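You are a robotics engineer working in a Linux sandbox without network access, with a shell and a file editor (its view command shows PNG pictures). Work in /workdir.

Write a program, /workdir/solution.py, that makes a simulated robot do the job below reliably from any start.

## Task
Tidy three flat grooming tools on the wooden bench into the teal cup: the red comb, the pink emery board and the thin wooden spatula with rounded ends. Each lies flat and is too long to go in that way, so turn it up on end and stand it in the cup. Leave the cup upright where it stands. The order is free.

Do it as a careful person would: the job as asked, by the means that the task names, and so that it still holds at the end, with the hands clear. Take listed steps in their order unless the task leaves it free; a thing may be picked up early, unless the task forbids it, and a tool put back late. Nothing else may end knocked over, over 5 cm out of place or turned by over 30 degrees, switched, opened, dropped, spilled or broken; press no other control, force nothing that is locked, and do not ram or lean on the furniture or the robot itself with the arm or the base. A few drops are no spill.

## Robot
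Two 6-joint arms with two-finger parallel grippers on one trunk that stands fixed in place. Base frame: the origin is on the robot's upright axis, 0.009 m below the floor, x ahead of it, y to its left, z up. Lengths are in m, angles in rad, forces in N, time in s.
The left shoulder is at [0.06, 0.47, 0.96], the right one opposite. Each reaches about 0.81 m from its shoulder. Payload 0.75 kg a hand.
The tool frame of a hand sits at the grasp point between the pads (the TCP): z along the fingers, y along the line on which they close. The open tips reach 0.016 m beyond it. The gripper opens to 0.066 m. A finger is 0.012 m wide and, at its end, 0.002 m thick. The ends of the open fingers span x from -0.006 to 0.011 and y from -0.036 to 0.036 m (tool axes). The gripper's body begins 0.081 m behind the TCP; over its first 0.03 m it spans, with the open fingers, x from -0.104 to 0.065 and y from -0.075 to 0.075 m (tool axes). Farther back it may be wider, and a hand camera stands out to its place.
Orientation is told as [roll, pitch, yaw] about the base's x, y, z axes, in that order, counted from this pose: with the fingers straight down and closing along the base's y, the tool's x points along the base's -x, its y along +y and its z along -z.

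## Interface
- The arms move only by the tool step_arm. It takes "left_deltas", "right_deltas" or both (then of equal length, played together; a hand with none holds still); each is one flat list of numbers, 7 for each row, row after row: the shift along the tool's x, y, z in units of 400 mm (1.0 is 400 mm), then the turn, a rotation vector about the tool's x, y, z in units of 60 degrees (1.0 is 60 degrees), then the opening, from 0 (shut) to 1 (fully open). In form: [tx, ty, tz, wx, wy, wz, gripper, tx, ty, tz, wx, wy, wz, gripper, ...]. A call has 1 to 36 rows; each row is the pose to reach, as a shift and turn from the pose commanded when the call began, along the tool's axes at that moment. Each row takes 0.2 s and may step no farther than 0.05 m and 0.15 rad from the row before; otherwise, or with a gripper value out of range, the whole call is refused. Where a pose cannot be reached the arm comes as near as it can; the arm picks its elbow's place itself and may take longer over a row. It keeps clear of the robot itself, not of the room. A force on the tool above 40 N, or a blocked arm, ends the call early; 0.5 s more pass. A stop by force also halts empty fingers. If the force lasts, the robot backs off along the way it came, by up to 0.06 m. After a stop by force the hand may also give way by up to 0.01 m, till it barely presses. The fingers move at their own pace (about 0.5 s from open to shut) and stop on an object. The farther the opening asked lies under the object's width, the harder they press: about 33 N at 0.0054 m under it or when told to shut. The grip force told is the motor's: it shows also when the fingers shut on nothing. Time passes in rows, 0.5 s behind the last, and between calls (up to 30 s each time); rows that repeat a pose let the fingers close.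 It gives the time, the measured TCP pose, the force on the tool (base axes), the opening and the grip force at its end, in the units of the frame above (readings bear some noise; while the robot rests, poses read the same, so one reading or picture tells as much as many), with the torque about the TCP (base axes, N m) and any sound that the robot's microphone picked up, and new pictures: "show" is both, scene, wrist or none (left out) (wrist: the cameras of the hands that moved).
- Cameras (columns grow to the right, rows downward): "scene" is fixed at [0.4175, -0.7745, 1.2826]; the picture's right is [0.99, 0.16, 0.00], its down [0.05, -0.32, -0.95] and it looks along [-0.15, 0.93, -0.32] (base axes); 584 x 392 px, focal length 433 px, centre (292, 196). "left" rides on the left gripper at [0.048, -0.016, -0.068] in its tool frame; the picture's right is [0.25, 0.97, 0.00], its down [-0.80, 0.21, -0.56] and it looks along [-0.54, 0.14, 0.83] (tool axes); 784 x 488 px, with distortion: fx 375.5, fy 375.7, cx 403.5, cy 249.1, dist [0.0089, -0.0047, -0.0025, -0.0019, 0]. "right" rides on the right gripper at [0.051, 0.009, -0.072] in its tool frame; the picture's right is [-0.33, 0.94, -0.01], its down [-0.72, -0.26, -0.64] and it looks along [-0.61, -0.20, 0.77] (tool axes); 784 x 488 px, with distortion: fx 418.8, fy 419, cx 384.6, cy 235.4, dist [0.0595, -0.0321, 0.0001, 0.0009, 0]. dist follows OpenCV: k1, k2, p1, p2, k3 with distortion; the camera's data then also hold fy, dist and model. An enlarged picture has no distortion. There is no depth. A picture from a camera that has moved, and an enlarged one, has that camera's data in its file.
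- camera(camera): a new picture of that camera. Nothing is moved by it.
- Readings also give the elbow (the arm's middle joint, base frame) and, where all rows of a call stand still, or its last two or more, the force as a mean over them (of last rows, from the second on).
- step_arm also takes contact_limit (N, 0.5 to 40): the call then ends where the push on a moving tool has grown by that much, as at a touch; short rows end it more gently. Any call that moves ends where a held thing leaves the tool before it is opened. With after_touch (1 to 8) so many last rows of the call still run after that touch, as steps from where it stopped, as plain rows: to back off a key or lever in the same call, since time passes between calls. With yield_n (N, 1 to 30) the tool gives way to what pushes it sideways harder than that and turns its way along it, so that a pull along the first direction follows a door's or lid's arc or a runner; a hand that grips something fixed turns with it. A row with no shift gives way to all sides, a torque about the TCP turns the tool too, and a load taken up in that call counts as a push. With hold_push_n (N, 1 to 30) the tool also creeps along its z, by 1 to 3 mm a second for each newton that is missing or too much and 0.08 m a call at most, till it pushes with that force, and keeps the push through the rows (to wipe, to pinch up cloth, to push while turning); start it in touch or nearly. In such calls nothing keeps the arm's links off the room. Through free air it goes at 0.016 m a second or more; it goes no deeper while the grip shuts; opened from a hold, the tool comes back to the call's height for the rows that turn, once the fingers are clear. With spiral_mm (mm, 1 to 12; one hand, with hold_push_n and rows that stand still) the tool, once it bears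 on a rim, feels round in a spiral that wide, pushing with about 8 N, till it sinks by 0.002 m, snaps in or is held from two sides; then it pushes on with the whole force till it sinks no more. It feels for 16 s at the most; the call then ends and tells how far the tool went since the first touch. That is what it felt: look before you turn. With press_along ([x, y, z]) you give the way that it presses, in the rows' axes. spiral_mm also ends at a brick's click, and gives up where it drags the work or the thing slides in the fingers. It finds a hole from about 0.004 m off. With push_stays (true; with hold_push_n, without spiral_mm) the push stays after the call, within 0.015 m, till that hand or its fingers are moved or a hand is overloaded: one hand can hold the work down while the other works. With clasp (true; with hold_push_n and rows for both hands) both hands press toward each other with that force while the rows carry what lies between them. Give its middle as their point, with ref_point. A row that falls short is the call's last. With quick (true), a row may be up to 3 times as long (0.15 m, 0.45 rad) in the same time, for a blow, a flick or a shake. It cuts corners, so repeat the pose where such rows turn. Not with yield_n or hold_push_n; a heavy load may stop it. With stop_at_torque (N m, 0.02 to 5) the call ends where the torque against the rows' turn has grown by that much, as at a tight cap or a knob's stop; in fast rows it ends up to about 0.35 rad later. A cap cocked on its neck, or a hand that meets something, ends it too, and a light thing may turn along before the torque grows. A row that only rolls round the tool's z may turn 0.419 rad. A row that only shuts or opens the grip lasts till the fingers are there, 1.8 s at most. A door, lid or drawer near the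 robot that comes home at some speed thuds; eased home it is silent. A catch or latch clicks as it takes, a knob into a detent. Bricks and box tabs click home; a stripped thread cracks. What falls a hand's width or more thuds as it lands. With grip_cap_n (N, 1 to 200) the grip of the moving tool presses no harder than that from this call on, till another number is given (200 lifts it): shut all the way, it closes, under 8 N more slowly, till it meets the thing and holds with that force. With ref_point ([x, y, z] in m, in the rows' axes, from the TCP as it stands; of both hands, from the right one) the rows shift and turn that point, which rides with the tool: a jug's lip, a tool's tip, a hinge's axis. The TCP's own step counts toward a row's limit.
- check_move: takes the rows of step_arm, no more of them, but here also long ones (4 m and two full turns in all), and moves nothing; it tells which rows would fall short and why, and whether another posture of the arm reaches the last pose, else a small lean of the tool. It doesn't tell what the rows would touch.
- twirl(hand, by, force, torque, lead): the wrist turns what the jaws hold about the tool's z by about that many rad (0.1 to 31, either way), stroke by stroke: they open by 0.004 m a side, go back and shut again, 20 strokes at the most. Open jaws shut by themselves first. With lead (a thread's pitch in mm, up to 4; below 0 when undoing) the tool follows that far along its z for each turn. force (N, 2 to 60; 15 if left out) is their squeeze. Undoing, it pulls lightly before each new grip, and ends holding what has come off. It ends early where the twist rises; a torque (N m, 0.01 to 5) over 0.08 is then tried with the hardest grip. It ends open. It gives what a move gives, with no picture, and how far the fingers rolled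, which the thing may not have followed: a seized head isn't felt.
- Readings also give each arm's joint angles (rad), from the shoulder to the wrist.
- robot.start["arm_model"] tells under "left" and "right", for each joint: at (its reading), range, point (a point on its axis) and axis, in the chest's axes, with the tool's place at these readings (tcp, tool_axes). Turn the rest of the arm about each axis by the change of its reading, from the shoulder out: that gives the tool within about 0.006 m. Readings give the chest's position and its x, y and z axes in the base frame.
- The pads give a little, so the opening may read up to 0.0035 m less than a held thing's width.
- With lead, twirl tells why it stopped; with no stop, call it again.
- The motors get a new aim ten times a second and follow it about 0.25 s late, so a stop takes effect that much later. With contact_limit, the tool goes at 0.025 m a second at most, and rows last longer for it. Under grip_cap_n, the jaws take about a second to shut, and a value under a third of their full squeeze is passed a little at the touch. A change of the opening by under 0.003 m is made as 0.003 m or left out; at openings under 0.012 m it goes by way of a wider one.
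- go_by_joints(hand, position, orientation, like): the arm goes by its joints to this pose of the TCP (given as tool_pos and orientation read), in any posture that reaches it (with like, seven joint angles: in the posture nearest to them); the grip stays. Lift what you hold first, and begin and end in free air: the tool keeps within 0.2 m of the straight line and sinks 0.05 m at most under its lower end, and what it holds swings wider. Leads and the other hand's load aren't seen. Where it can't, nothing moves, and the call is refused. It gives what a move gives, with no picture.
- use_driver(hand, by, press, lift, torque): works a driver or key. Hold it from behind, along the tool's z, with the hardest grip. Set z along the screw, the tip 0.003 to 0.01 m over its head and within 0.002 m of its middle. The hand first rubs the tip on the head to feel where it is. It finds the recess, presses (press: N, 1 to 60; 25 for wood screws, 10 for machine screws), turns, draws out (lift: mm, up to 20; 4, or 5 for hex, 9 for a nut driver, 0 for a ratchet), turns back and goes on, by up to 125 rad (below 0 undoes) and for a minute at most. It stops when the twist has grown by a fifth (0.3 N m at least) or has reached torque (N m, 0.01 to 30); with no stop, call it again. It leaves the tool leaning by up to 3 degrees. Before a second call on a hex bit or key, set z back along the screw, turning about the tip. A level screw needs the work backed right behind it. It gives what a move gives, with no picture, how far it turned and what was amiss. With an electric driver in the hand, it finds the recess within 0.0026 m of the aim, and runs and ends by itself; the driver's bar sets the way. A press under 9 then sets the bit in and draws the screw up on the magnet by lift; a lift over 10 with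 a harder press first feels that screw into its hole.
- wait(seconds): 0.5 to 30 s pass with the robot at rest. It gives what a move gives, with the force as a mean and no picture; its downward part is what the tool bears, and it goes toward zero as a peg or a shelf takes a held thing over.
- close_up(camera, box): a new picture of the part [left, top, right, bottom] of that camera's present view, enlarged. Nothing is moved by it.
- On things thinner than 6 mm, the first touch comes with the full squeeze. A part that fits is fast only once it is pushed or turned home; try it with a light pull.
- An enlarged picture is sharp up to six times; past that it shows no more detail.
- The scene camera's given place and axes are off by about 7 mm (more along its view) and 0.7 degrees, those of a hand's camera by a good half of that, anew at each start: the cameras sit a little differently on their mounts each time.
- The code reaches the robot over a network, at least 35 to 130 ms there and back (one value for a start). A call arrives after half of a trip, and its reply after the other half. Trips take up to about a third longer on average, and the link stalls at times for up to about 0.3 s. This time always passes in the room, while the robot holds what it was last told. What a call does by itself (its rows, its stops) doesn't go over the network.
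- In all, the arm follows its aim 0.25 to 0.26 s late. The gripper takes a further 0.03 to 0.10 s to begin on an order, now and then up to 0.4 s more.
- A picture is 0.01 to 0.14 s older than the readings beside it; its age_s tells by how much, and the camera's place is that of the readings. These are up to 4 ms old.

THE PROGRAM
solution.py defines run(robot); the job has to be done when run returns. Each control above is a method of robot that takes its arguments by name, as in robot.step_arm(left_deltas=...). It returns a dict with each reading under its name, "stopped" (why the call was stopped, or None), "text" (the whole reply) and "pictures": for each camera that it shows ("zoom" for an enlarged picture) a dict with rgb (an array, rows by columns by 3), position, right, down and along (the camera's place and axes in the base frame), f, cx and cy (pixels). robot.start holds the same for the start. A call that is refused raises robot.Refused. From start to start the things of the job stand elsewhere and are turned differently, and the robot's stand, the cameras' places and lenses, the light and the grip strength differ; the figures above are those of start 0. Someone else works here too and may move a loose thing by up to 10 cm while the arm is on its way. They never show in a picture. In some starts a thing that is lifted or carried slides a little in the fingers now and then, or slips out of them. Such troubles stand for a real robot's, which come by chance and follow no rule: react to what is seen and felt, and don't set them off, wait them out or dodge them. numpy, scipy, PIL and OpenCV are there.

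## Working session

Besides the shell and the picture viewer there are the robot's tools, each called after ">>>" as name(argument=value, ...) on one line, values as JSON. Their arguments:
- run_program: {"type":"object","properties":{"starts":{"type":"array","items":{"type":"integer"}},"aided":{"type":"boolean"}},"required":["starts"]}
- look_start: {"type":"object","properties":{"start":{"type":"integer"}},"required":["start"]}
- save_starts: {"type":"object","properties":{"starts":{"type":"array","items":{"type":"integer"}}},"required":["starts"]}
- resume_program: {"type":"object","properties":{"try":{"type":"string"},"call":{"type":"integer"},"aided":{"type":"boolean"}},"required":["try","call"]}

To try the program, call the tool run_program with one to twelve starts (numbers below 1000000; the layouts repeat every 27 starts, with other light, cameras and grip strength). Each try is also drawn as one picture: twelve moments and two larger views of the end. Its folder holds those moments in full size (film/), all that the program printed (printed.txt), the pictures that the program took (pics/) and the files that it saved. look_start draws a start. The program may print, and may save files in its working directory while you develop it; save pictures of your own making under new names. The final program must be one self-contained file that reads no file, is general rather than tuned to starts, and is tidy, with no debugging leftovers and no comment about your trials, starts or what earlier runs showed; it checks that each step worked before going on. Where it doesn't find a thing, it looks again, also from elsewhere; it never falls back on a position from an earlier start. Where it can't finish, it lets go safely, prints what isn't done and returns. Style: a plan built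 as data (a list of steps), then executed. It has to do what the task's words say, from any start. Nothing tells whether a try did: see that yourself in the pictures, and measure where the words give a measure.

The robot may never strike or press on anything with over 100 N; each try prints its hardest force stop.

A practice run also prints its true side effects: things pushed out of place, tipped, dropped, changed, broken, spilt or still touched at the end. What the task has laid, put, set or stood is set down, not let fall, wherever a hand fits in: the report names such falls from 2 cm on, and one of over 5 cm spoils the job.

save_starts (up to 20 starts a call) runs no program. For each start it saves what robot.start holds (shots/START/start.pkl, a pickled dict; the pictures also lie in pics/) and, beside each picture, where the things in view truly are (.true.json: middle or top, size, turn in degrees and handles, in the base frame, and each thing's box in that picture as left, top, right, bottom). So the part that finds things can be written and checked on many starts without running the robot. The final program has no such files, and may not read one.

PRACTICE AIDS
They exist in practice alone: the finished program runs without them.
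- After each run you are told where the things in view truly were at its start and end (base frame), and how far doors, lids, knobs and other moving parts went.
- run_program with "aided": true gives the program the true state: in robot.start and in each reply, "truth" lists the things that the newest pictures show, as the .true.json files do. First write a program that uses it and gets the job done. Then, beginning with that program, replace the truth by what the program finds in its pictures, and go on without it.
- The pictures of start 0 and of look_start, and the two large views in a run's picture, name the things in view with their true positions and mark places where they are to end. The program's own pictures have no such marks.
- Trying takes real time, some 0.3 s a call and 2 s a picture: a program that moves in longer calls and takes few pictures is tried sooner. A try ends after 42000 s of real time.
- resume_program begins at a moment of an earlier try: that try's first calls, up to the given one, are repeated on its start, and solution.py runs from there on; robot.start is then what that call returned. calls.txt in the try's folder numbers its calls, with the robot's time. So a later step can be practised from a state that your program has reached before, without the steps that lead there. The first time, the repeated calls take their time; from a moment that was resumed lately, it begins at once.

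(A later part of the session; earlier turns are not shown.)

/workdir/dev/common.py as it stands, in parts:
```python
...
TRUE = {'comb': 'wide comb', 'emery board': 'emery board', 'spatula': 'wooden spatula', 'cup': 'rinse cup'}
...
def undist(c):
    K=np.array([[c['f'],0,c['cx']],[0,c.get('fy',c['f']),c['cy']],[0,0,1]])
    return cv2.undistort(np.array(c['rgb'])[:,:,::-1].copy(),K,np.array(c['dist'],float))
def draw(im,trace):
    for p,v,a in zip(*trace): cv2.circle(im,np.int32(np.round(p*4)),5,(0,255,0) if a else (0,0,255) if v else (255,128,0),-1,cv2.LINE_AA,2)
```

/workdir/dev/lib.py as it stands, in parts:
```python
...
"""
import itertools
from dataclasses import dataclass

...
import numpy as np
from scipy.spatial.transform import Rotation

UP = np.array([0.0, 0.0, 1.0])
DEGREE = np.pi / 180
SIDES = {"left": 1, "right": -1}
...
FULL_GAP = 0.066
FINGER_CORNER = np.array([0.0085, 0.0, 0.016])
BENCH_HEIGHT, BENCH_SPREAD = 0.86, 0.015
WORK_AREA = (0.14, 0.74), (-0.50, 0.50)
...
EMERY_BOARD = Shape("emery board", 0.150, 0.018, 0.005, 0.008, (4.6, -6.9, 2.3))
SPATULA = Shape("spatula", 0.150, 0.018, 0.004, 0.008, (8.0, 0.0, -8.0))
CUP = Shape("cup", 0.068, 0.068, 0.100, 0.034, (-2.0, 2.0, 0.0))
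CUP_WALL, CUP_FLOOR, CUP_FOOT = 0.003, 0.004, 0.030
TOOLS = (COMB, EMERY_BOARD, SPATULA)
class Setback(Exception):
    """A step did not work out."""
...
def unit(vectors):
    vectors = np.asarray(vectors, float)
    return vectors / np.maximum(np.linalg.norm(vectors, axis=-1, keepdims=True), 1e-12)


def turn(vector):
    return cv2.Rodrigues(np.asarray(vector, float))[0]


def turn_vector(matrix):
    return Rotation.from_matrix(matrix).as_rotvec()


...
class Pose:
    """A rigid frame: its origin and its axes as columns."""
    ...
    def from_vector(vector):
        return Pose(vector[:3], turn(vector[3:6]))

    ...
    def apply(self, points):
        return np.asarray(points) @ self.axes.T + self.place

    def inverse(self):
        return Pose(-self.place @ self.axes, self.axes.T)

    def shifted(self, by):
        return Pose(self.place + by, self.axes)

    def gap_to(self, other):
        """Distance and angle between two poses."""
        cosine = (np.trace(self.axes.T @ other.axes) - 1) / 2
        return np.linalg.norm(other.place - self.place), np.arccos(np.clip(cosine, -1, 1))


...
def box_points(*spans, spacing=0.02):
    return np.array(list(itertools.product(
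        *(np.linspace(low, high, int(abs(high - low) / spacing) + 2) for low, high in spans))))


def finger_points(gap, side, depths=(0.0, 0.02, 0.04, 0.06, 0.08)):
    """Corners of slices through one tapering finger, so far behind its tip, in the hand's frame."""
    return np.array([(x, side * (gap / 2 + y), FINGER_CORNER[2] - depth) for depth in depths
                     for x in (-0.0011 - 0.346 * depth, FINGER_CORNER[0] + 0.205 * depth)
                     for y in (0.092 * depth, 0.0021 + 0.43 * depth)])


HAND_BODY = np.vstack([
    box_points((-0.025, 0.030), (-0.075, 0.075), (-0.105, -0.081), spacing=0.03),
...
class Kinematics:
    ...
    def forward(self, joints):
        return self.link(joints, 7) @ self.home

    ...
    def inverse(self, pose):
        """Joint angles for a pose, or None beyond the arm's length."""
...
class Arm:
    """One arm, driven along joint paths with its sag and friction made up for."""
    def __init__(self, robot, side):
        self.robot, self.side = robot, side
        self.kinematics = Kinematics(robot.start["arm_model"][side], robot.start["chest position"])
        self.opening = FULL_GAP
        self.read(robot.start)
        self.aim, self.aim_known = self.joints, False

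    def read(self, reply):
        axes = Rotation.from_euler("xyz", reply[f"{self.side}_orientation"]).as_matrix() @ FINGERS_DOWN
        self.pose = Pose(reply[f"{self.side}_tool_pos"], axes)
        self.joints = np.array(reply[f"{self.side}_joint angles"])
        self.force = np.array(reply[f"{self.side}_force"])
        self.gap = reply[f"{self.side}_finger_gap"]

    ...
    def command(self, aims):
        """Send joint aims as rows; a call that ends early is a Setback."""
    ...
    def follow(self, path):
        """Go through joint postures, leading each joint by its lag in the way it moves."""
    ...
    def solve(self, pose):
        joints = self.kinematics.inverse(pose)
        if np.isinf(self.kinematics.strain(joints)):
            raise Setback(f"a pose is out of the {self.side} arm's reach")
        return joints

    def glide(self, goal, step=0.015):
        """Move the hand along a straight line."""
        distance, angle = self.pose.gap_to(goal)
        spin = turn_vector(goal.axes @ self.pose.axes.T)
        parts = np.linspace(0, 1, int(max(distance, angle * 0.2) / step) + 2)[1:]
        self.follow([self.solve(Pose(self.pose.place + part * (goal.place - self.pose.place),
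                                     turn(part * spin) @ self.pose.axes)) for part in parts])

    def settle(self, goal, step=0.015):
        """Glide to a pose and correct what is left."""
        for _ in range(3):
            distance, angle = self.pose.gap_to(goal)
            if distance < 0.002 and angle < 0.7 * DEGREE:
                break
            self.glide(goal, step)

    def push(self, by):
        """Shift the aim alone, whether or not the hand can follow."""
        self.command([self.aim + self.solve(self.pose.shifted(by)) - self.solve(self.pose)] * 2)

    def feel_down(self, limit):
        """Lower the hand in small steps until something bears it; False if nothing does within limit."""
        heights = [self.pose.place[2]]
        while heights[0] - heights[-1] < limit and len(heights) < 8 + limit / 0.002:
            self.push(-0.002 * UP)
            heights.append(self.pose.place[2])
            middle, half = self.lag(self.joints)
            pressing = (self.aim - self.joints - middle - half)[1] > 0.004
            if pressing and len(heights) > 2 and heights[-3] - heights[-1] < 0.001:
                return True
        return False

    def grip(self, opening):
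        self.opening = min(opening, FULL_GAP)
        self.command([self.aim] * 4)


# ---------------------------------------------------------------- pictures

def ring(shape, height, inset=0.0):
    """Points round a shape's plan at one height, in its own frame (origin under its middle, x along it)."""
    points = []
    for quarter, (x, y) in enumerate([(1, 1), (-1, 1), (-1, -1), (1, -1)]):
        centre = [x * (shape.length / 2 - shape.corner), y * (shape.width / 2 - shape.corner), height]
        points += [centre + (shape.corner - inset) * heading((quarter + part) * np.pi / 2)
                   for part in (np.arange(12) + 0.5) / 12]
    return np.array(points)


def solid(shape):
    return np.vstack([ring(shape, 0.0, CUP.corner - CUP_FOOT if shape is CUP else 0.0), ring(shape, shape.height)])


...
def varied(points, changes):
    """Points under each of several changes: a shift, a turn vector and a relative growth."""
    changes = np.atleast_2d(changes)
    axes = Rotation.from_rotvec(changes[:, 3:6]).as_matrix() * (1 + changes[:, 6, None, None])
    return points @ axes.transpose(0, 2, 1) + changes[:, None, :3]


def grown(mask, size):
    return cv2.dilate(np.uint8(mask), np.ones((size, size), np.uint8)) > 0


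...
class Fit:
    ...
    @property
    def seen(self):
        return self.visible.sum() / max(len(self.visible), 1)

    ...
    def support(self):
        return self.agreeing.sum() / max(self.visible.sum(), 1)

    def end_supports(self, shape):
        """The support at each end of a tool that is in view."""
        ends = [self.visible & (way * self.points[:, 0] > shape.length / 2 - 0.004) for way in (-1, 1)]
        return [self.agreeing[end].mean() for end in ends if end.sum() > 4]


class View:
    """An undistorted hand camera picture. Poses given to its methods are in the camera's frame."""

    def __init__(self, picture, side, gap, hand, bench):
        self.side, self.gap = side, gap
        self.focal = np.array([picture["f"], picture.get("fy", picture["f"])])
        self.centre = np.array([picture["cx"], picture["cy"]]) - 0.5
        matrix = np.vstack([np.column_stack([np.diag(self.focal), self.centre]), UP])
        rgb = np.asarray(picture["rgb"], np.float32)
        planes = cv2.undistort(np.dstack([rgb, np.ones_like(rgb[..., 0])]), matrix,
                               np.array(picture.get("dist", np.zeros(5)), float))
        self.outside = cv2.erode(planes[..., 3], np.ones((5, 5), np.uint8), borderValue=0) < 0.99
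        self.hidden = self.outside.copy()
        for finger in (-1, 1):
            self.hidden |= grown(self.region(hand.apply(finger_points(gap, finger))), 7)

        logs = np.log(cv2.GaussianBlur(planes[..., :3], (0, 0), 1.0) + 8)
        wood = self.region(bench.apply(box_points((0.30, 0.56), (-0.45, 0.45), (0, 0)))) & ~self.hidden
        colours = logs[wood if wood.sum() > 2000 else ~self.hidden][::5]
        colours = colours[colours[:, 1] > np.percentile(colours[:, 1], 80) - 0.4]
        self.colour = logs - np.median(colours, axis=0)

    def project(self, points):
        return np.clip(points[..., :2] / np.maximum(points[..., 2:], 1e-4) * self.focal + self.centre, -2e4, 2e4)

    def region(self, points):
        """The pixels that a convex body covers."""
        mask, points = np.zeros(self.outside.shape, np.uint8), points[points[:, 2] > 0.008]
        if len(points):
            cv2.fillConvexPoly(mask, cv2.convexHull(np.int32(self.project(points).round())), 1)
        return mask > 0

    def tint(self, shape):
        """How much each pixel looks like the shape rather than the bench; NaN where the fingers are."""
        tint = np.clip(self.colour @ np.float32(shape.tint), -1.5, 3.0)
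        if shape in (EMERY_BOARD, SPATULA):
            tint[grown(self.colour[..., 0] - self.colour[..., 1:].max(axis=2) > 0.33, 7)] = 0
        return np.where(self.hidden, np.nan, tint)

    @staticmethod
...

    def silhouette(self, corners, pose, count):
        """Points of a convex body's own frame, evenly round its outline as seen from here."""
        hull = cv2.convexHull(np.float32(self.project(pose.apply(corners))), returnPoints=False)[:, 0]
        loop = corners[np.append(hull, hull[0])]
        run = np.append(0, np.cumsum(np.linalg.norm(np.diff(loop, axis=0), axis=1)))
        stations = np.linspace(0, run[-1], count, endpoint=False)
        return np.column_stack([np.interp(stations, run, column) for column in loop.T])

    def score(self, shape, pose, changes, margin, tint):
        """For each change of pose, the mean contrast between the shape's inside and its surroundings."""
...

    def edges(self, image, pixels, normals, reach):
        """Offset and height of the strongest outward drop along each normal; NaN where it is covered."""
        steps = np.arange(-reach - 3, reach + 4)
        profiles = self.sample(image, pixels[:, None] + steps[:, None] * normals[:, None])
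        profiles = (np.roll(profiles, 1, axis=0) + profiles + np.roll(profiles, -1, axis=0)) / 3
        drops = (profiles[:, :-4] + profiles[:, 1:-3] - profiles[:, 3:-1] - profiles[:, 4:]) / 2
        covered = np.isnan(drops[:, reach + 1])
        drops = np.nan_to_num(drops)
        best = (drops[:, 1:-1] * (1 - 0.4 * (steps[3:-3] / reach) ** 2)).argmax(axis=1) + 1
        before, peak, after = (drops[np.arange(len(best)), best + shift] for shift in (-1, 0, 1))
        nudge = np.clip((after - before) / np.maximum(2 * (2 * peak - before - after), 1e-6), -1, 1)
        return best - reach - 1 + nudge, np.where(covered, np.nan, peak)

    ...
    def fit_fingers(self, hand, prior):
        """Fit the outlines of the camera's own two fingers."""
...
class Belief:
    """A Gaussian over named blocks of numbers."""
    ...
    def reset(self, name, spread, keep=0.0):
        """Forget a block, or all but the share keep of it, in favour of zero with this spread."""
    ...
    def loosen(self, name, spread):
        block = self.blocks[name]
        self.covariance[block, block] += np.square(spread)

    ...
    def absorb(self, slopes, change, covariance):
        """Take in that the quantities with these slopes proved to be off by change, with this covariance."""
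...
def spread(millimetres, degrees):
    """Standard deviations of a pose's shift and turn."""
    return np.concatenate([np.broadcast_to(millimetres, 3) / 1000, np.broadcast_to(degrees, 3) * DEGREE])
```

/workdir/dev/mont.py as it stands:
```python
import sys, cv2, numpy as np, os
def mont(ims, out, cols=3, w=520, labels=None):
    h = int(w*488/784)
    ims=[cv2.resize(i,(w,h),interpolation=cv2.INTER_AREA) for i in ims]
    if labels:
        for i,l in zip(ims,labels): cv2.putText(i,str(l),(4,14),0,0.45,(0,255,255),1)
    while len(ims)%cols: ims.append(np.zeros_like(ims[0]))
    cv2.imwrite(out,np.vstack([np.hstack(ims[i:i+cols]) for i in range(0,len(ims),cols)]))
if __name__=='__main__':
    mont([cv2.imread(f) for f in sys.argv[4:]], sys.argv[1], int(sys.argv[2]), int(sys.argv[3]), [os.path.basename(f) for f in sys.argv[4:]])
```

```bash
cd /workdir && python3 - <<'E'
import re
p='src/b_arm.py'; s=open(p).read()
a=s.index('    def settle(self, goal')
s=s[:a]+'''    def settle(self, goal, step=0.015):
        """Glide to a pose and correct what is left."""
        for _ in range(3):
            distance, angle = self.pose.gap_to(goal)
            if distance < 0.002 and angle < 0.7 * DEGREE:
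                break
            self.glide(goal, step)

    def swing(self, goal, load=(0.0, 0.0, 0.0)):
        """Turn the joints evenly, with the hand and a point of its load as near a straight line as can be."""
        ends = np.array([(0.0, 0.0, 0.0), load])

        def underside(pose):
            points = pose.apply(ends)
            return np.append(points[:, :2].mean(axis=0), points[:, 2].min())

        joints = self.solve(goal)
        count = int(max(abs(joints - self.joints).max() / 0.09, self.pose.gap_to(goal)[0] / 0.025)) + 2
        poses = [self.kinematics.forward(posture) for posture in np.linspace(self.joints, joints, count)]
        line = np.linspace(underside(poses[0]), underside(poses[-1]), count)
        for share in (1.0, 0.7, 0.4, 0.0):
            path = [self.kinematics.inverse(pose.shifted(share * (point - underside(pose))))
                    for pose, point in zip(poses, line)]
            if max(map(self.kinematics.strain, path)) < np.inf and abs(np.diff(path, axis=0)).max() < 0.3:
                return self.follow(path[1:])
        raise Setback(f"the {self.side} arm has no way there")

    def push(self, by):
        """Shift the aim alone, whether or not the hand can follow."""
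        self.command([self.aim + self.solve(self.pose.shifted(by)) - self.solve(self.pose)] * 2)

    def feel_down(self, limit):
        """Go on downward in small steps until something bears the hand; False if nothing does within limit."""
        heights = [self.pose.place[2]]
        while heights[0] - heights[-1] < limit and len(heights) < 4 + limit / 0.002:
            self.push(-0.002 * UP)
            heights.append(self.pose.place[2])
            if len(heights) > 2 and heights[-3] - heights[-1] < 0.001:
                return True
        return False

    def grip(self, opening):
        self.opening = min(opening, FULL_GAP)
        self.command([self.aim] * 5)
'''
open(p,'w').write(s)

p='src/c_vision.py'; s=open(p).read()
s=s.replace('''    def edges(self, image''','''    def bare(self):
        """The pixels that show the bench itself."""
        cast = cv2.blur(self.colour[..., ::2] - self.colour[..., 1:2], (3, 3))
        return (abs(cast).max(axis=2) < 0.075) & (abs(self.colour[..., 1] + 0.2) < 0.5) & ~self.hidden

    def likeliest(self, shape, frame, changes):
        """The few distinct poses, among changes of a frame, that look most like the shape."""
        scores, poses = self.score(shape, frame, changes, 6, self.tint(shape)), []
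        while len(poses) < 2 and scores.max() > 0.03:
            best = changes[scores.argmax()]
            poses.append(Pose.from_vector(best))
            scores[np.linalg.norm(changes[:, :3] - best[:3], axis=1) < 0.03] = 0
        return poses

    def edges(self, image''')
s=s.replace('''    def __init__(self, picture, side, gap, hand, bench):
        self.side, self.gap = side, gap
''','''    def __init__(self, picture, side, gap, hand, bench):
        self.side, self.gap, self.tints = side, gap, {}
''')
s=s.replace('''        tint = np.clip(self.colour @ np.float32(shape.tint), -1.5, 3.0)
        if shape in (EMERY_BOARD, SPATULA):
            tint[grown(self.colour[..., 0] - self.colour[..., 1:].max(axis=2) > 0.33, 7)] = 0
        return np.where(self.hidden, np.nan, tint)
''','''        if shape not in self.tints:
            tint = np.clip(self.colour @ np.float32(shape.tint), -1.5, 3.0)
            if shape in (EMERY_BOARD, SPATULA):
                tint[grown(self.colour[..., 0] - self.colour[..., 1:].max(axis=2) > 0.33, 7)] = 0
            self.tints[shape] = np.where(self.hidden, np.nan, tint)
        return self.tints[shape]
''')
s=s.replace('''    def silhouette(self''','''    def read(self, image, points):
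        """An image's values where points appear; 0 outside it."""
        pixels = np.int32(self.project(points).round())
        inside = np.clip(pixels, 0, np.subtract(image.shape[::-1], 1))
        return np.where((pixels == inside).all(axis=1), image[inside[:, 1], inside[:, 0]], 0)

    def silhouette(self''')
open(p,'w').write(s)
E
cat > src/e_world.py <<'E'


ON_BENCH, IN_CUP = "on the bench", "in the cup"
ARM_ERRORS = {"base": spread(7, 0.5), "joints": np.array([0.7, 0.8, 1e-6, 1.0, 2.5, 2.5, 3.5]) * DEGREE,
              "play": spread(2.5, 0.6), "mount": spread([2.5, 2.5, 5.5], 0.3)}


@dataclass
class Whereabouts:
    """Where a thing is (a side stands for that hand), and the pose there of a point so far along the thing."""
    place: str
    pose: Pose
    pivot: float = 0.0


class World:
    """The arms, and the best guess at where they and the things truly are."""

    def __init__(self, robot):
        self.robot, self.arms = robot, {side: Arm(robot, side) for side in SIDES}
        self.belief, self.things, self.mounts, self.postures, self.bare_views = Belief(), {}, {}, {}, []
        self.belief.reset("bench", [BENCH_SPREAD])
        for shape in (CUP, *TOOLS):
            self.belief.reset((shape, "growth"), [0.02])
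        for side in SIDES:
            self.calibrate(side, robot.start["pictures"][side])

    def bench(self):
        return Pose((BENCH_HEIGHT + self.belief["bench"][0]) * UP)

    def base_error(self, side):
        shoulder = Pose(self.arms[side].kinematics.shoulder)
        return shoulder @ Pose.from_vector(self.belief[side, "base"]) @ shoulder.inverse()

    def hand(self, side):
        arm = self.arms[side]
        return (self.base_error(side) @ arm.kinematics.forward(arm.joints + self.belief[side, "joints"])
                @ Pose.from_vector(self.belief[side, "play"]))

    def posture(self, side, hand):
        """The joint readings at which the hand truly has this pose, or None."""
        joints = self.arms[side].kinematics.inverse(
            self.base_error(side).inverse() @ hand @ Pose.from_vector(self.belief[side, "play"]).inverse())
        return None if joints is None else joints - self.belief[side, "joints"]

    def reading(self, side, hand):
        """The pose reading at which the hand truly has this pose."""
        joints = self.posture(side, hand)
        if joints is None:
            raise Setback(f"a pose is out of the {side} arm's reach")
        return self.arms[side].kinematics.forward(joints)

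    def mount(self, side):
        return self.mounts[side] @ Pose.from_vector(self.belief[side, "mount"])

    def camera(self, side):
        return self.hand(side) @ self.mount(side)

    def place(self, shape):
        return self.things[shape].place if shape in self.things else None

    def scale(self, shape):
        return 1 + self.belief[shape, "growth"][0]

    def pose(self, shape):
        thing = self.things[shape]
        frame = self.hand(thing.place) if thing.place in SIDES else self.bench()
        return frame @ thing.pose @ Pose.from_vector(self.belief[shape]) @ Pose([-thing.pivot, 0, 0])

    def assume(self, shape, whereabouts, doubt):
        self.things[shape] = whereabouts
        self.belief.reset(shape, doubt)

    def lose(self, shape):
        self.things.pop(shape, None)

    def view(self, side, picture):
        return View(picture, side, self.arms[side].gap, self.mount(side).inverse(),
                    self.camera(side).inverse() @ self.bench())

    def linearised(self, pose, scale):
        """The slopes and the prior covariance of the change that a fit of pose() and scale() looks for."""
        back = pose().inverse()

        def change():
            step = back @ pose()
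            return np.array([*step.place, *(step.axes - step.axes.T)[[2, 0, 1], [1, 2, 0]] / 2, scale()])

        slopes = self.belief.slopes(change)
        return slopes, slopes @ self.belief.covariance @ slopes.T

    def calibrate(self, side, picture):
        """Find how a camera sits on its hand from the fingers in its picture."""
        axes = turn(turn_vector(np.transpose([picture[axis] for axis in ("right", "down", "along")])))
        self.mounts[side] = self.arms[side].pose.inverse() @ Pose(picture["position"], axes)
        self.postures[side] = self.arms[side].joints
        for name, doubt in {**ARM_ERRORS, "growth": [1e-4]}.items():
            self.belief.reset((side, name), doubt)
        slopes, prior = self.linearised(lambda: self.mount(side).inverse(), lambda: self.scale(side))
        fit = self.view(side, picture).fit_fingers(self.mount(side).inverse(), prior)
        if fit.support > 0.6:
            self.belief.absorb(slopes, fit.change, fit.covariance)

    def drift(self):
        """An arm's play is the less what it was, the farther the arm has moved."""
        for side, arm in self.arms.items():
            keep = np.exp(-np.linalg.norm(arm.joints - self.postures[side]) / 1.5 - 0.01)
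            self.belief.reset((side, "play"), ARM_ERRORS["play"], keep)
            self.postures[side] = arm.joints

    def note_touch(self, side):
        """Take in that this hand's fingertips rest on the bench."""
        def height():
            return (self.hand(side).apply(FINGER_CORNER) - self.bench().place)[2:]

        self.drift()
        slopes = self.belief.slopes(height)
        prior = slopes @ self.belief.covariance @ slopes.T
        trust = prior / (prior + 0.001 ** 2)
        self.belief.absorb(slopes, -trust @ height(), prior * (1 - trust))

    def look(self, side, picture=None):
        """Learn from a hand camera's picture; gives the things seen in it."""
        self.drift()
        view = self.view(side, picture or self.robot.camera(camera=side)["pictures"][side])
        seen = [shape for shape in (CUP, *TOOLS) if shape in self.things and self.track(view, shape)]
        seen += [shape for shape in (CUP, *TOOLS)
                 if shape not in seen and self.place(shape) not in SIDES and self.search(view, shape)]
        if self.hand(side).place[2] > self.bench().place[2] + 0.12:
            self.bare_views = [*self.bare_views[-15:], (view, view.bare(), self.camera(side).inverse())]
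        return seen

    def behind_cup(self, eye, points):
        """Which points the cup's wall hides from an eye above them."""
        cup = self.pose(CUP).place
        shares = np.clip((cup[2] + CUP.height + 0.003 - points[:, 2]) / np.maximum(eye[2] - points[:, 2], 1e-3), 0, 1)
        radii = np.linalg.norm((np.linspace(points, points + shares[:, None] * (eye - points), 15) - cup)[..., :2], axis=2)
        return (shares > 0) & (radii.min(axis=0) < CUP.corner + 0.002) & (radii.max(axis=0) > CUP.corner - CUP_WALL)

    def covers(self, view, shape):
        """The pixels where another tool or the other hand is nearer than this thing."""
        bodies = [self.pose(tool).apply(solid(tool)) for tool in TOOLS if tool in self.things and tool is not shape]
        other = opposite(view.side)
        bodies += [self.hand(other).apply(part) for part in hand_parts(self.arms[other].gap)]
        back, mask = self.camera(view.side).inverse(), np.zeros(view.hidden.shape, bool)
        distance = np.linalg.norm(back.apply(self.pose(shape).place))
        for points in map(back.apply, bodies):
            if np.linalg.norm(points.mean(axis=0)) < distance:
                mask |= view.region(points)
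        return grown(mask, 7)

    def match(self, view, shape):
        """Fit a thing near where it is believed to be; gives the fit and its slopes, or None if it is out of view."""
        camera, pose = self.camera(view.side), self.pose(shape)
        expected = camera.inverse() @ pose @ Pose(axes=np.eye(3) * self.scale(shape))
        if not view.read(~view.outside, expected.apply(solid(shape))).any():
            return None, None
        covered = self.covers(view, shape)

        def shown(points):
            clear = view.read(covered, expected.apply(points)) == 0
            if shape is CUP:
                return clear & (points[:, 2] > 0.04)
            return clear & ~self.behind_cup(camera.place, pose.apply(points)) if CUP in self.things else clear

        slopes, prior = self.linearised(lambda: self.camera(view.side).inverse() @ self.pose(shape),
                                        lambda: self.scale(shape))
        return view.fit(shape, expected, prior, shown), slopes

    def track(self, view, shape):
        """Follow a known thing. One that is plainly not in its place on the bench is lost."""
        lying = self.place(shape) == ON_BENCH
        self.belief.loosen(shape, spread([0.7, 0.7, 0], [0, 0, 0 if shape is CUP else 0.3]) if lying else spread(0.3, 0.5))
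        fit, slopes = self.match(view, shape)
        if fit is None or fit.count < 25:
            return False
        ends = fit.end_supports(shape) if lying and shape is not CUP else []
        if fit.support > 0.6 and fit.surprise < 5 and min(ends, default=1) > 0.35:
            self.belief.absorb(slopes, fit.change, fit.covariance)
            return True
        if lying and fit.count > 110 and fit.support < 0.3:
            self.lose(shape)
        return False

    def lying_guesses(self, view, shape):
        back = self.camera(view.side).inverse() @ self.bench()
        spots = box_points(*WORK_AREA, spacing=0.005) @ np.eye(2, 3)
        spots = spots[view.read(view.tint(shape), back.apply(spots + 0.6 * shape.height * UP)) > 0.45]
        if not len(spots):
            return []
        middle = Pose(np.median(spots, axis=0))
        yaws = [0.0] if shape is CUP else np.arange(0, 180, 5) * DEGREE
        changes = np.array([(*spot, 0, 0, yaw, 0) for spot in spots[::len(spots) // 1500 + 1] - middle.place for yaw in yaws])
        return [middle @ pose for pose in view.likeliest(shape, back @ middle, changes)]

    def standing_guesses(self, view, shape):
        if shape is CUP or CUP not in self.things:
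            return []
        cup, changes = self.bench().inverse() @ self.pose(CUP), []
        for sector, out, aside in itertools.product(np.arange(0, 360, 8) * DEGREE, (-0.024, -0.008, 0.008), (-0.012, 0, 0.012)):
            tip = np.array([out, aside, CUP_FLOOR])
            down = unit(tip - [rim_radius(shape), 0, CUP.height])
            face = unit(np.cross(down, [0, 1, 0]))
            pose = Pose(axes=turn(sector * UP)) @ Pose(tip, np.column_stack([down, np.cross(face, down), face]))
            changes.append([*pose.apply(-tip_of(shape)), *turn_vector(pose.axes), 0])
        frame = self.camera(view.side).inverse() @ self.pose(CUP)
        return [cup @ pose for pose in view.likeliest(shape, frame, np.array(changes))]

    def search(self, view, shape):
        """Look for a thing anywhere on the bench or in the cup."""
        flat = spread([10, 10, 0.3], [0.2, 0.2, 0.01 if shape is CUP else 5])
        guesses = [(Whereabouts(ON_BENCH, pose), flat, 100) for pose in self.lying_guesses(view, shape)]
        guesses += [(Whereabouts(IN_CUP, pose), spread([3, 5, 5], [15, 5, 5]), 45)
                    for pose in self.standing_guesses(view, shape)]
        for whereabouts, doubt, needed in guesses:
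            before = copy.deepcopy(self.belief), dict(self.things)
            self.assume(shape, whereabouts, doubt)
            fit, slopes = self.match(view, shape)
            if fit and fit.count > needed and fit.support > 0.72 and fit.surprise < 4.5:
                ends = [support > 0.45 for support in fit.end_supports(shape)]
                if shape is CUP or sum(ends) >= (2 if whereabouts.place == ON_BENCH else 1):
                    self.belief.absorb(slopes, fit.change, fit.covariance)
                    return True
            self.belief, self.things = before
        return False

    def free(self, points):
        """Which points some picture has shown bare bench behind."""
        return np.any([view.read(bare, back.apply(points)) for view, bare, back in self.bare_views], axis=0)
E
python3 - <<'E'
p='/workdir/src/a_head.py'; s=open(p).read()
s=s.replace('import itertools\n','import copy\nimport itertools\n').replace('from scipy.spatial.transform','from scipy.spatial import cKDTree\nfrom scipy.spatial.transform')
a=s.index('HAND_BODY = ')
s=s[:a]+'''def hand_parts(gap):
    """The hand as convex clouds of points: fingers, their rail, camera, motor and wrist."""
    return [*(finger_points(gap, finger, np.linspace(0, 0.08, 9)) for finger in (-1, 1)),
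            box_points((-0.025, 0.030), (-0.075, 0.075), (-0.105, -0.081)),
            box_points((0.035, 0.065), (-0.035, 0.035), (-0.100, -0.062)),
            box_points((-0.104, -0.040), (-0.025, 0.025), (-0.140, -0.088), spacing=0.03),
            box_points((-0.035, 0.035), (-0.040, 0.040), (-0.270, -0.120), spacing=0.045)]


def tip_of(tool):
    """The middle of a tool's end. A thing's own frame lies under its middle, x along it."""
    return np.array([tool.length / 2, 0.0, tool.height / 2])


def rim_radius(tool):
    """How far from the cup's axis a tool passes the rim when it leans there."""
    return np.sqrt((CUP.corner - CUP_WALL) ** 2 - (tool.width / 2) ** 2) - tool.height / 2


def opposite(side):
    return "left" if side == "right" else "right"
'''
s=s.replace('''    return np.array(list(itertools.product(
        *(np.linspace(low, high, int(abs(high - low) / spacing) + 2) for low, high in spans))))''','''    lines = [np.linspace(low, high, int(abs(high - low) / spacing) + 2) for low, high in spans]
    return np.stack(np.meshgrid(*lines), axis=-1).reshape(-1, len(spans))''')
open(p,'w').write(s)
p='/workdir/src/c_vision.py'; s=open(p).read()
s=s.replace('''    def seen(self):
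        return self.visible.sum() / max(len(self.visible), 1)''','''    def count(self):
        return self.visible.sum()''')
s=s.replace("return self.agreeing.sum() / max(self.visible.sum(), 1)","return self.agreeing.sum() / max(self.count, 1)")
s=s.replace('''"""Points round a shape's plan at one height, in its own frame (origin under its middle, x along it)."""''','''"""Points round a shape's plan at one height, in its own frame."""''')
open(p,'w').write(s)
E
cat src/[a-e]_*.py > dev/lib.py
cat > dev/w1.py <<'E'
from common import *
import glob, lib
class R: pass
ims=[];labs=[]
for s in map(int,sys.argv[1:]):
    T={}
    for f in glob.glob(f'../shots/{s}/pics/*.true.json'):
        d=json.load(open(f))
        for t in (d['things'] if isinstance(d,dict) else d): T[t['name']]=t
    r=R(); r.start=pickle.load(open(f'../shots/{s}/start.pkl','rb'))
    w=World(r); m=w.match
    for side in SIDES:
        im=undist(r.start['pictures'][side]); notes=[]
        def match(view,shape):
            f,H=m(view,shape)
            if f is not None:
                p=w.camera(side).inverse()@w.pose(shape)@Pose(axes=np.eye(3)*w.scale(shape))
                draw(im,(view.project(p.apply(varied(f.points,f.change)[0])),f.visible,f.agreeing))
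                notes.append('%s%s n%d s%.2f u%.1f e%s d%.0f'%(shape.name[:2],'' if w.place(shape)==ON_BENCH else '*',f.count,f.support,f.surprise,np.round(f.end_supports(shape),1),1000*np.linalg.norm(w.pose(shape).place[:2]-T[TRUE[shape.name]]['centre'][:2])))
            return f,H
        w.match=match
        t0=time.time(); seen=w.look(side,r.start['pictures'][side])
        print(s,side[0],'%.1fs'%(time.time()-t0),[x.name[:2] for x in seen],' | '.join(notes))
        ims.append(im); labs.append(f'{s}{side[0]}')
mont(ims[:12],'../pics/a.png',3,520,labs)
E
cd dev && python3 w1.py $(seq 0 15)
```

```text
0 l 0.7s ['co'] cu n78 s0.97 u0.8 e[1.] d25 | cu n79 s0.91 u1.8 e[1.] d46 | co n160 s1.00 u1.2 e[1. 1.] d33 | em n160 s0.59 u4.5 e[1. 0.] d525 | em n160 s0.54 u4.2 e[0. 1.] d499 | sp n136 s1.00 u0.8 e[1.] d38 | sp n136 s1.00 u1.7 e[1.] d20
0 r 0.9s ['em', 'sp'] co n0 s0.00 u0.0 e[] d35 | cu n47 s0.98 u0.4 e[] d19 | cu n46 s0.98 u1.4 e[] d41 | em n160 s1.00 u0.5 e[1. 1.] d14 | sp n160 s0.99 u0.8 e[1. 1.] d10
1 l 1.1s ['cu', 'co'] cu n114 s0.89 u1.0 e[0.8] d7 | co n160 s1.00 u1.6 e[1. 1.] d5 | em n97 s1.00 u0.5 e[1.] d8 | em n160 s0.44 u4.4 e[1. 0.] d410 | sp n54 s1.00 u2.9 e[1.] d41 | sp n51 s0.90 u1.5 e[] d70
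1 r 1.0s ['cu', 'em', 'sp'] cu n86 s0.94 u1.2 e[] d7 | co n10 s1.00 u1.0 e[1.] d5 | co n64 s0.52 u2.9 e[0.5] d352 | em n160 s1.00 u1.0 e[1. 1.] d8 | sp n150 s1.00 u1.3 e[1. 1.] d10
2 l 1.0s ['cu', 'co'] cu n149 s0.79 u1.8 e[0.9] d16 | co n160 s1.00 u2.0 e[1. 1.] d12 | em n160 s0.27 u2.4 e[0.  0.9] d382 | em n160 s0.24 u3.9 e[1. 0.] d410 | sp n160 s0.43 u1.7 e[0.5 0. ] d403 | sp n160 s0.41 u2.8 e[0. 0.] d557
2 r 0.8s ['cu', 'co', 'em', 'sp'] cu n145 s0.95 u1.1 e[1. 1.] d7 | co n82 s1.00 u2.5 e[] d10 | em n160 s1.00 u1.1 e[1. 1.] d3 | sp n160 s1.00 u0.7 e[1. 1.] d1
3 l 0.9s ['cu', 'co'] cu n124 s0.75 u2.0 e[0.2] d24 | co n160 s1.00 u2.2 e[1. 1.] d20 | em n100 s0.95 u0.9 e[1.] d17 | em n160 s0.33 u3.6 e[0. 1.] d393 | sp n150 s1.00 u0.5 e[1.] d25 | sp n148 s1.00 u2.1 e[1.] d30
3 r 1.0s ['em', 'sp'] cu n40 s0.20 u0.4 e[] d15 | co n0 s0.00 u0.0 e[] d16 | cu n40 s0.17 u0.0 e[0.] d40 | cu n36 s0.97 u0.9 e[] d4 | co n46 s0.70 u1.3 e[0.6] d234 | co n47 s0.72 u2.0 e[0.5] d252 | em n153 s1.00 u0.7 e[1. 1.] d11 | sp n160 s1.00 u1.3 e[1. 1.] d11
4 l 0.7s ['cu', 'co'] cu n142 s0.97 u1.8 e[1.] d45 | co n139 s1.00 u1.3 e[1. 1.] d19 | em n160 s0.36 u4.3 e[1. 0.] d436 | em n86 s1.00 u1.0 e[1.] d32 | sp n160 s0.93 u7.1 e[0.3 0.5] d138 | sp n142 s0.27 u1.0 e[0.] d293
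4 r 0.8s ['cu', 'co', 'sp'] cu n70 s0.79 u1.1 e[1.] d38 | co n26 s1.00 u1.0 e[] d21 | em n146 s0.58 u0.8 e[1.] d221 | em n69 s1.00 u1.2 e[1.] d20 | sp n160 s1.00 u1.5 e[1. 1.] d32
5 l 0.7s ['co'] cu n94 s0.83 u1.8 e[] d11 | cu n87 s0.83 u2.6 e[] d36 | co n160 s1.00 u1.1 e[1. 1.] d10 | em n119 s1.00 u0.4 e[1.] d5 | em n121 s1.00 u2.0 e[1.] d29 | sp n146 s0.29 u2.5 e[0.3] d377 | sp n23 s0.96 u1.2 e[] d49
5 r 0.7s ['em', 'sp'] cu n74 s1.00 u1.7 e[1.] d25 | cu n74 s1.00 u1.8 e[1.] d11 | em n160 s1.00 u0.9 e[1. 1.] d15 | sp n160 s1.00 u1.1 e[1. 1.] d20
6 l 0.8s ['co'] cu n81 s0.98 u1.0 e[0.9] d16 | cu n84 s0.82 u1.7 e[1.] d60 | co n160 s1.00 u0.8 e[1. 1.] d5 | em n160 s0.31 u3.7 e[1. 0.] d472 | em n160 s0.26 u4.6 e[1. 0.] d445 | sp n160 s0.93 u6.4 e[0.3 0.5] d113 | sp n160 s0.93 u6.4 e[0.4 0.5] d66
6 r 0.6s ['em', 'sp'] cu n42 s0.74 u0.6 e[] d19 | em n160 s1.00 u0.6 e[1. 1.] d12 | sp n160 s1.00 u1.6 e[1. 1.] d16
7 l 0.3s [] sp n160 s0.56 u1.2 e[0. 1.] d778 | sp n160 s0.53 u1.0 e[0. 1.] d759
7 r 0.8s ['em'] co n100 s1.00 u1.7 e[1.] d11 | co n98 s1.00 u2.7 e[1.] d46 | em n160 s1.00 u0.5 e[1. 1.] d13 | sp n160 s0.51 u1.7 e[0.1 0.2] d365 | sp n160 s0.52 u2.2 e[0.3 0.1] d356
8 l 1.0s ['co'] cu n60 s1.00 u1.3 e[1.] d8 | cu n141 s0.19 u0.8 e[0.2] d219 | co n160 s1.00 u1.3 e[1. 1.] d13 | em n96 s1.00 u0.5 e[1.] d8 | em n160 s0.31 u3.4 e[1. 0.] d410 | sp n160 s0.37 u2.2 e[0.7 0. ] d387 | sp n160 s0.36 u3.1 e[0.7 0. ] d427
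8 r 0.7s [] em n77 s1.00 u2.6 e[1.] d262 | em n72 s1.00 u2.8 e[1.] d246 | sp n160 s0.46 u0.6 e[0.1 0.3] d433 | sp n160 s0.46 u0.7 e[0.1 0.3] d432
9 l 0.6s ['co', 'em'] cu n78 s0.96 u0.4 e[1.] d9 | cu n79 s0.99 u1.1 e[1.] d22 | co n160 s1.00 u1.1 e[1. 1.] d4 | em n160 s1.00 u0.7 e[1. 1.] d13 | sp n160 s0.51 u2.3 e[0.3 0. ] d429 | sp n58 s0.00 u0.0 e[] d76
9 r 0.5s ['em', 'sp'] em n160 s1.00 u1.6 e[1. 1.] d11 | cu n60 s0.98 u1.8 e[1.] d18 | cu n59 s0.97 u1.0 e[1.] d23 | sp n160 s1.00 u0.5 e[1. 1.] d11
10 l 0.8s ['co', 'em'] cu n74 s0.81 u0.9 e[0.6] d34 | cu n72 s0.83 u0.8 e[0.6] d24 | co n160 s1.00 u0.8 e[1. 1.] d26 | em n160 s0.75 u1.9 e[1.  0.7] d495 | sp n160 s0.76 u2.2 e[0.2 0.4] d586 | sp n160 s0.72 u1.5 e[0. 0.] d621
10 r 0.8s ['em', 'sp'] em n0 s0.00 u0.0 e[] d496 | co n63 s0.54 u1.5 e[0.5] d407 | em n160 s1.00 u0.5 e[1. 1.] d26 | sp n160 s1.00 u1.8 e[1. 1.] d27
11 l 0.8s ['co'] cu n49 s1.00 u0.9 e[] d1 | cu n53 s0.91 u1.2 e[] d40 | co n160 s1.00 u1.2 e[1. 1.] d5 | em n160 s0.42 u4.4 e[0. 1.] d412 | em n160 s0.42 u3.7 e[0. 1.] d387 | sp n83 s1.00 u0.5 e[1.] d17 | sp n141 s0.53 u1.1 e[0.4] d408
11 r 0.9s ['co', 'cu', 'sp'] co n160 s1.00 u2.8 e[1. 1.] d5 | cu n109 s0.97 u1.2 e[] d5 | em n88 s1.00 u1.9 e[1.] d116 | em n146 s0.59 u0.5 e[0.] d41 | sp n160 s1.00 u0.8 e[1. 1.] d10
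12 l 0.9s ['cu', 'co', 'em'] cu n134 s0.92 u0.3 e[0.9] d17 | co n160 s1.00 u2.6 e[1. 1.] d21 | em n147 s0.95 u0.5 e[1.] d29 | em n160 s1.00 u2.7 e[1. 1.] d4 | sp n142 s0.80 u0.4 e[1.] d12 | sp n160 s0.77 u1.6 e[0.3 0.1] d547
12 r 0.5s ['cu', 'em', 'sp'] cu n47 s0.81 u0.7 e[0.6] d9 | co n0 s0.00 u0.0 e[] d8 | em n48 s1.00 u0.8 e[1.] d8 | sp n160 s0.98 u1.4 e[1.  0.8] d8
13 l 0.8s ['cu', 'co'] cu n143 s0.95 u2.5 e[0.8] d25 | co n160 s1.00 u1.6 e[1. 1.] d8 | em n59 s1.00 u1.1 e[1.] d176 | em n160 s0.45 u4.0 e[0.  0.6] d486 | sp n110 s0.24 u1.1 e[0.  0.2] d333 | sp n141 s0.26 u0.4 e[1. 0.] d352
13 r 0.8s ['co', 'em', 'sp'] cu n0 s0.00 u0.0 e[] d9 | co n74 s1.00 u2.0 e[1.] d9 | em n160 s1.00 u1.3 e[1. 1.] d20 | sp n160 s1.00 u1.1 e[1. 1.] d17
14 l 0.8s ['co'] cu n142 s0.21 u0.9 e[0.2] d304 | cu n51 s0.90 u2.2 e[] d66 | co n160 s1.00 u2.2 e[1. 1.] d45 | em n160 s0.75 u2.2 e[1. 0.] d267 | em n122 s0.49 u3.8 e[1.] d477 | sp n160 s0.91 u6.2 e[0.5 0.3] d342 | sp n160 s0.92 u6.2 e[0.4 0.5] d383
14 r 0.6s ['sp'] co n44 s0.00 u0.0 e[0.] d41 | em n136 s1.00 u0.5 e[1.] d9 | em n138 s1.00 u1.1 e[1.] d37 | sp n160 s1.00 u1.4 e[1. 1.] d22
15 l 0.3s [] sp n160 s0.47 u1.1 e[0.  0.9] d776 | sp n160 s0.36 u4.0 e[0.3 0.8] d743
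15 r 0.8s ['em'] cu n45 s1.00 u1.2 e[] d26 | em n160 s1.00 u0.4 e[1. 1.] d16 | sp n144 s1.00 u0.4 e[1.] d12 | sp n144 s1.00 u1.8 e[1.] d40
```

```bash
cd /workdir/dev && python3 w1.py 10 4 6 14 7 8 > /dev/null && echo ok
```

```text
ok
```

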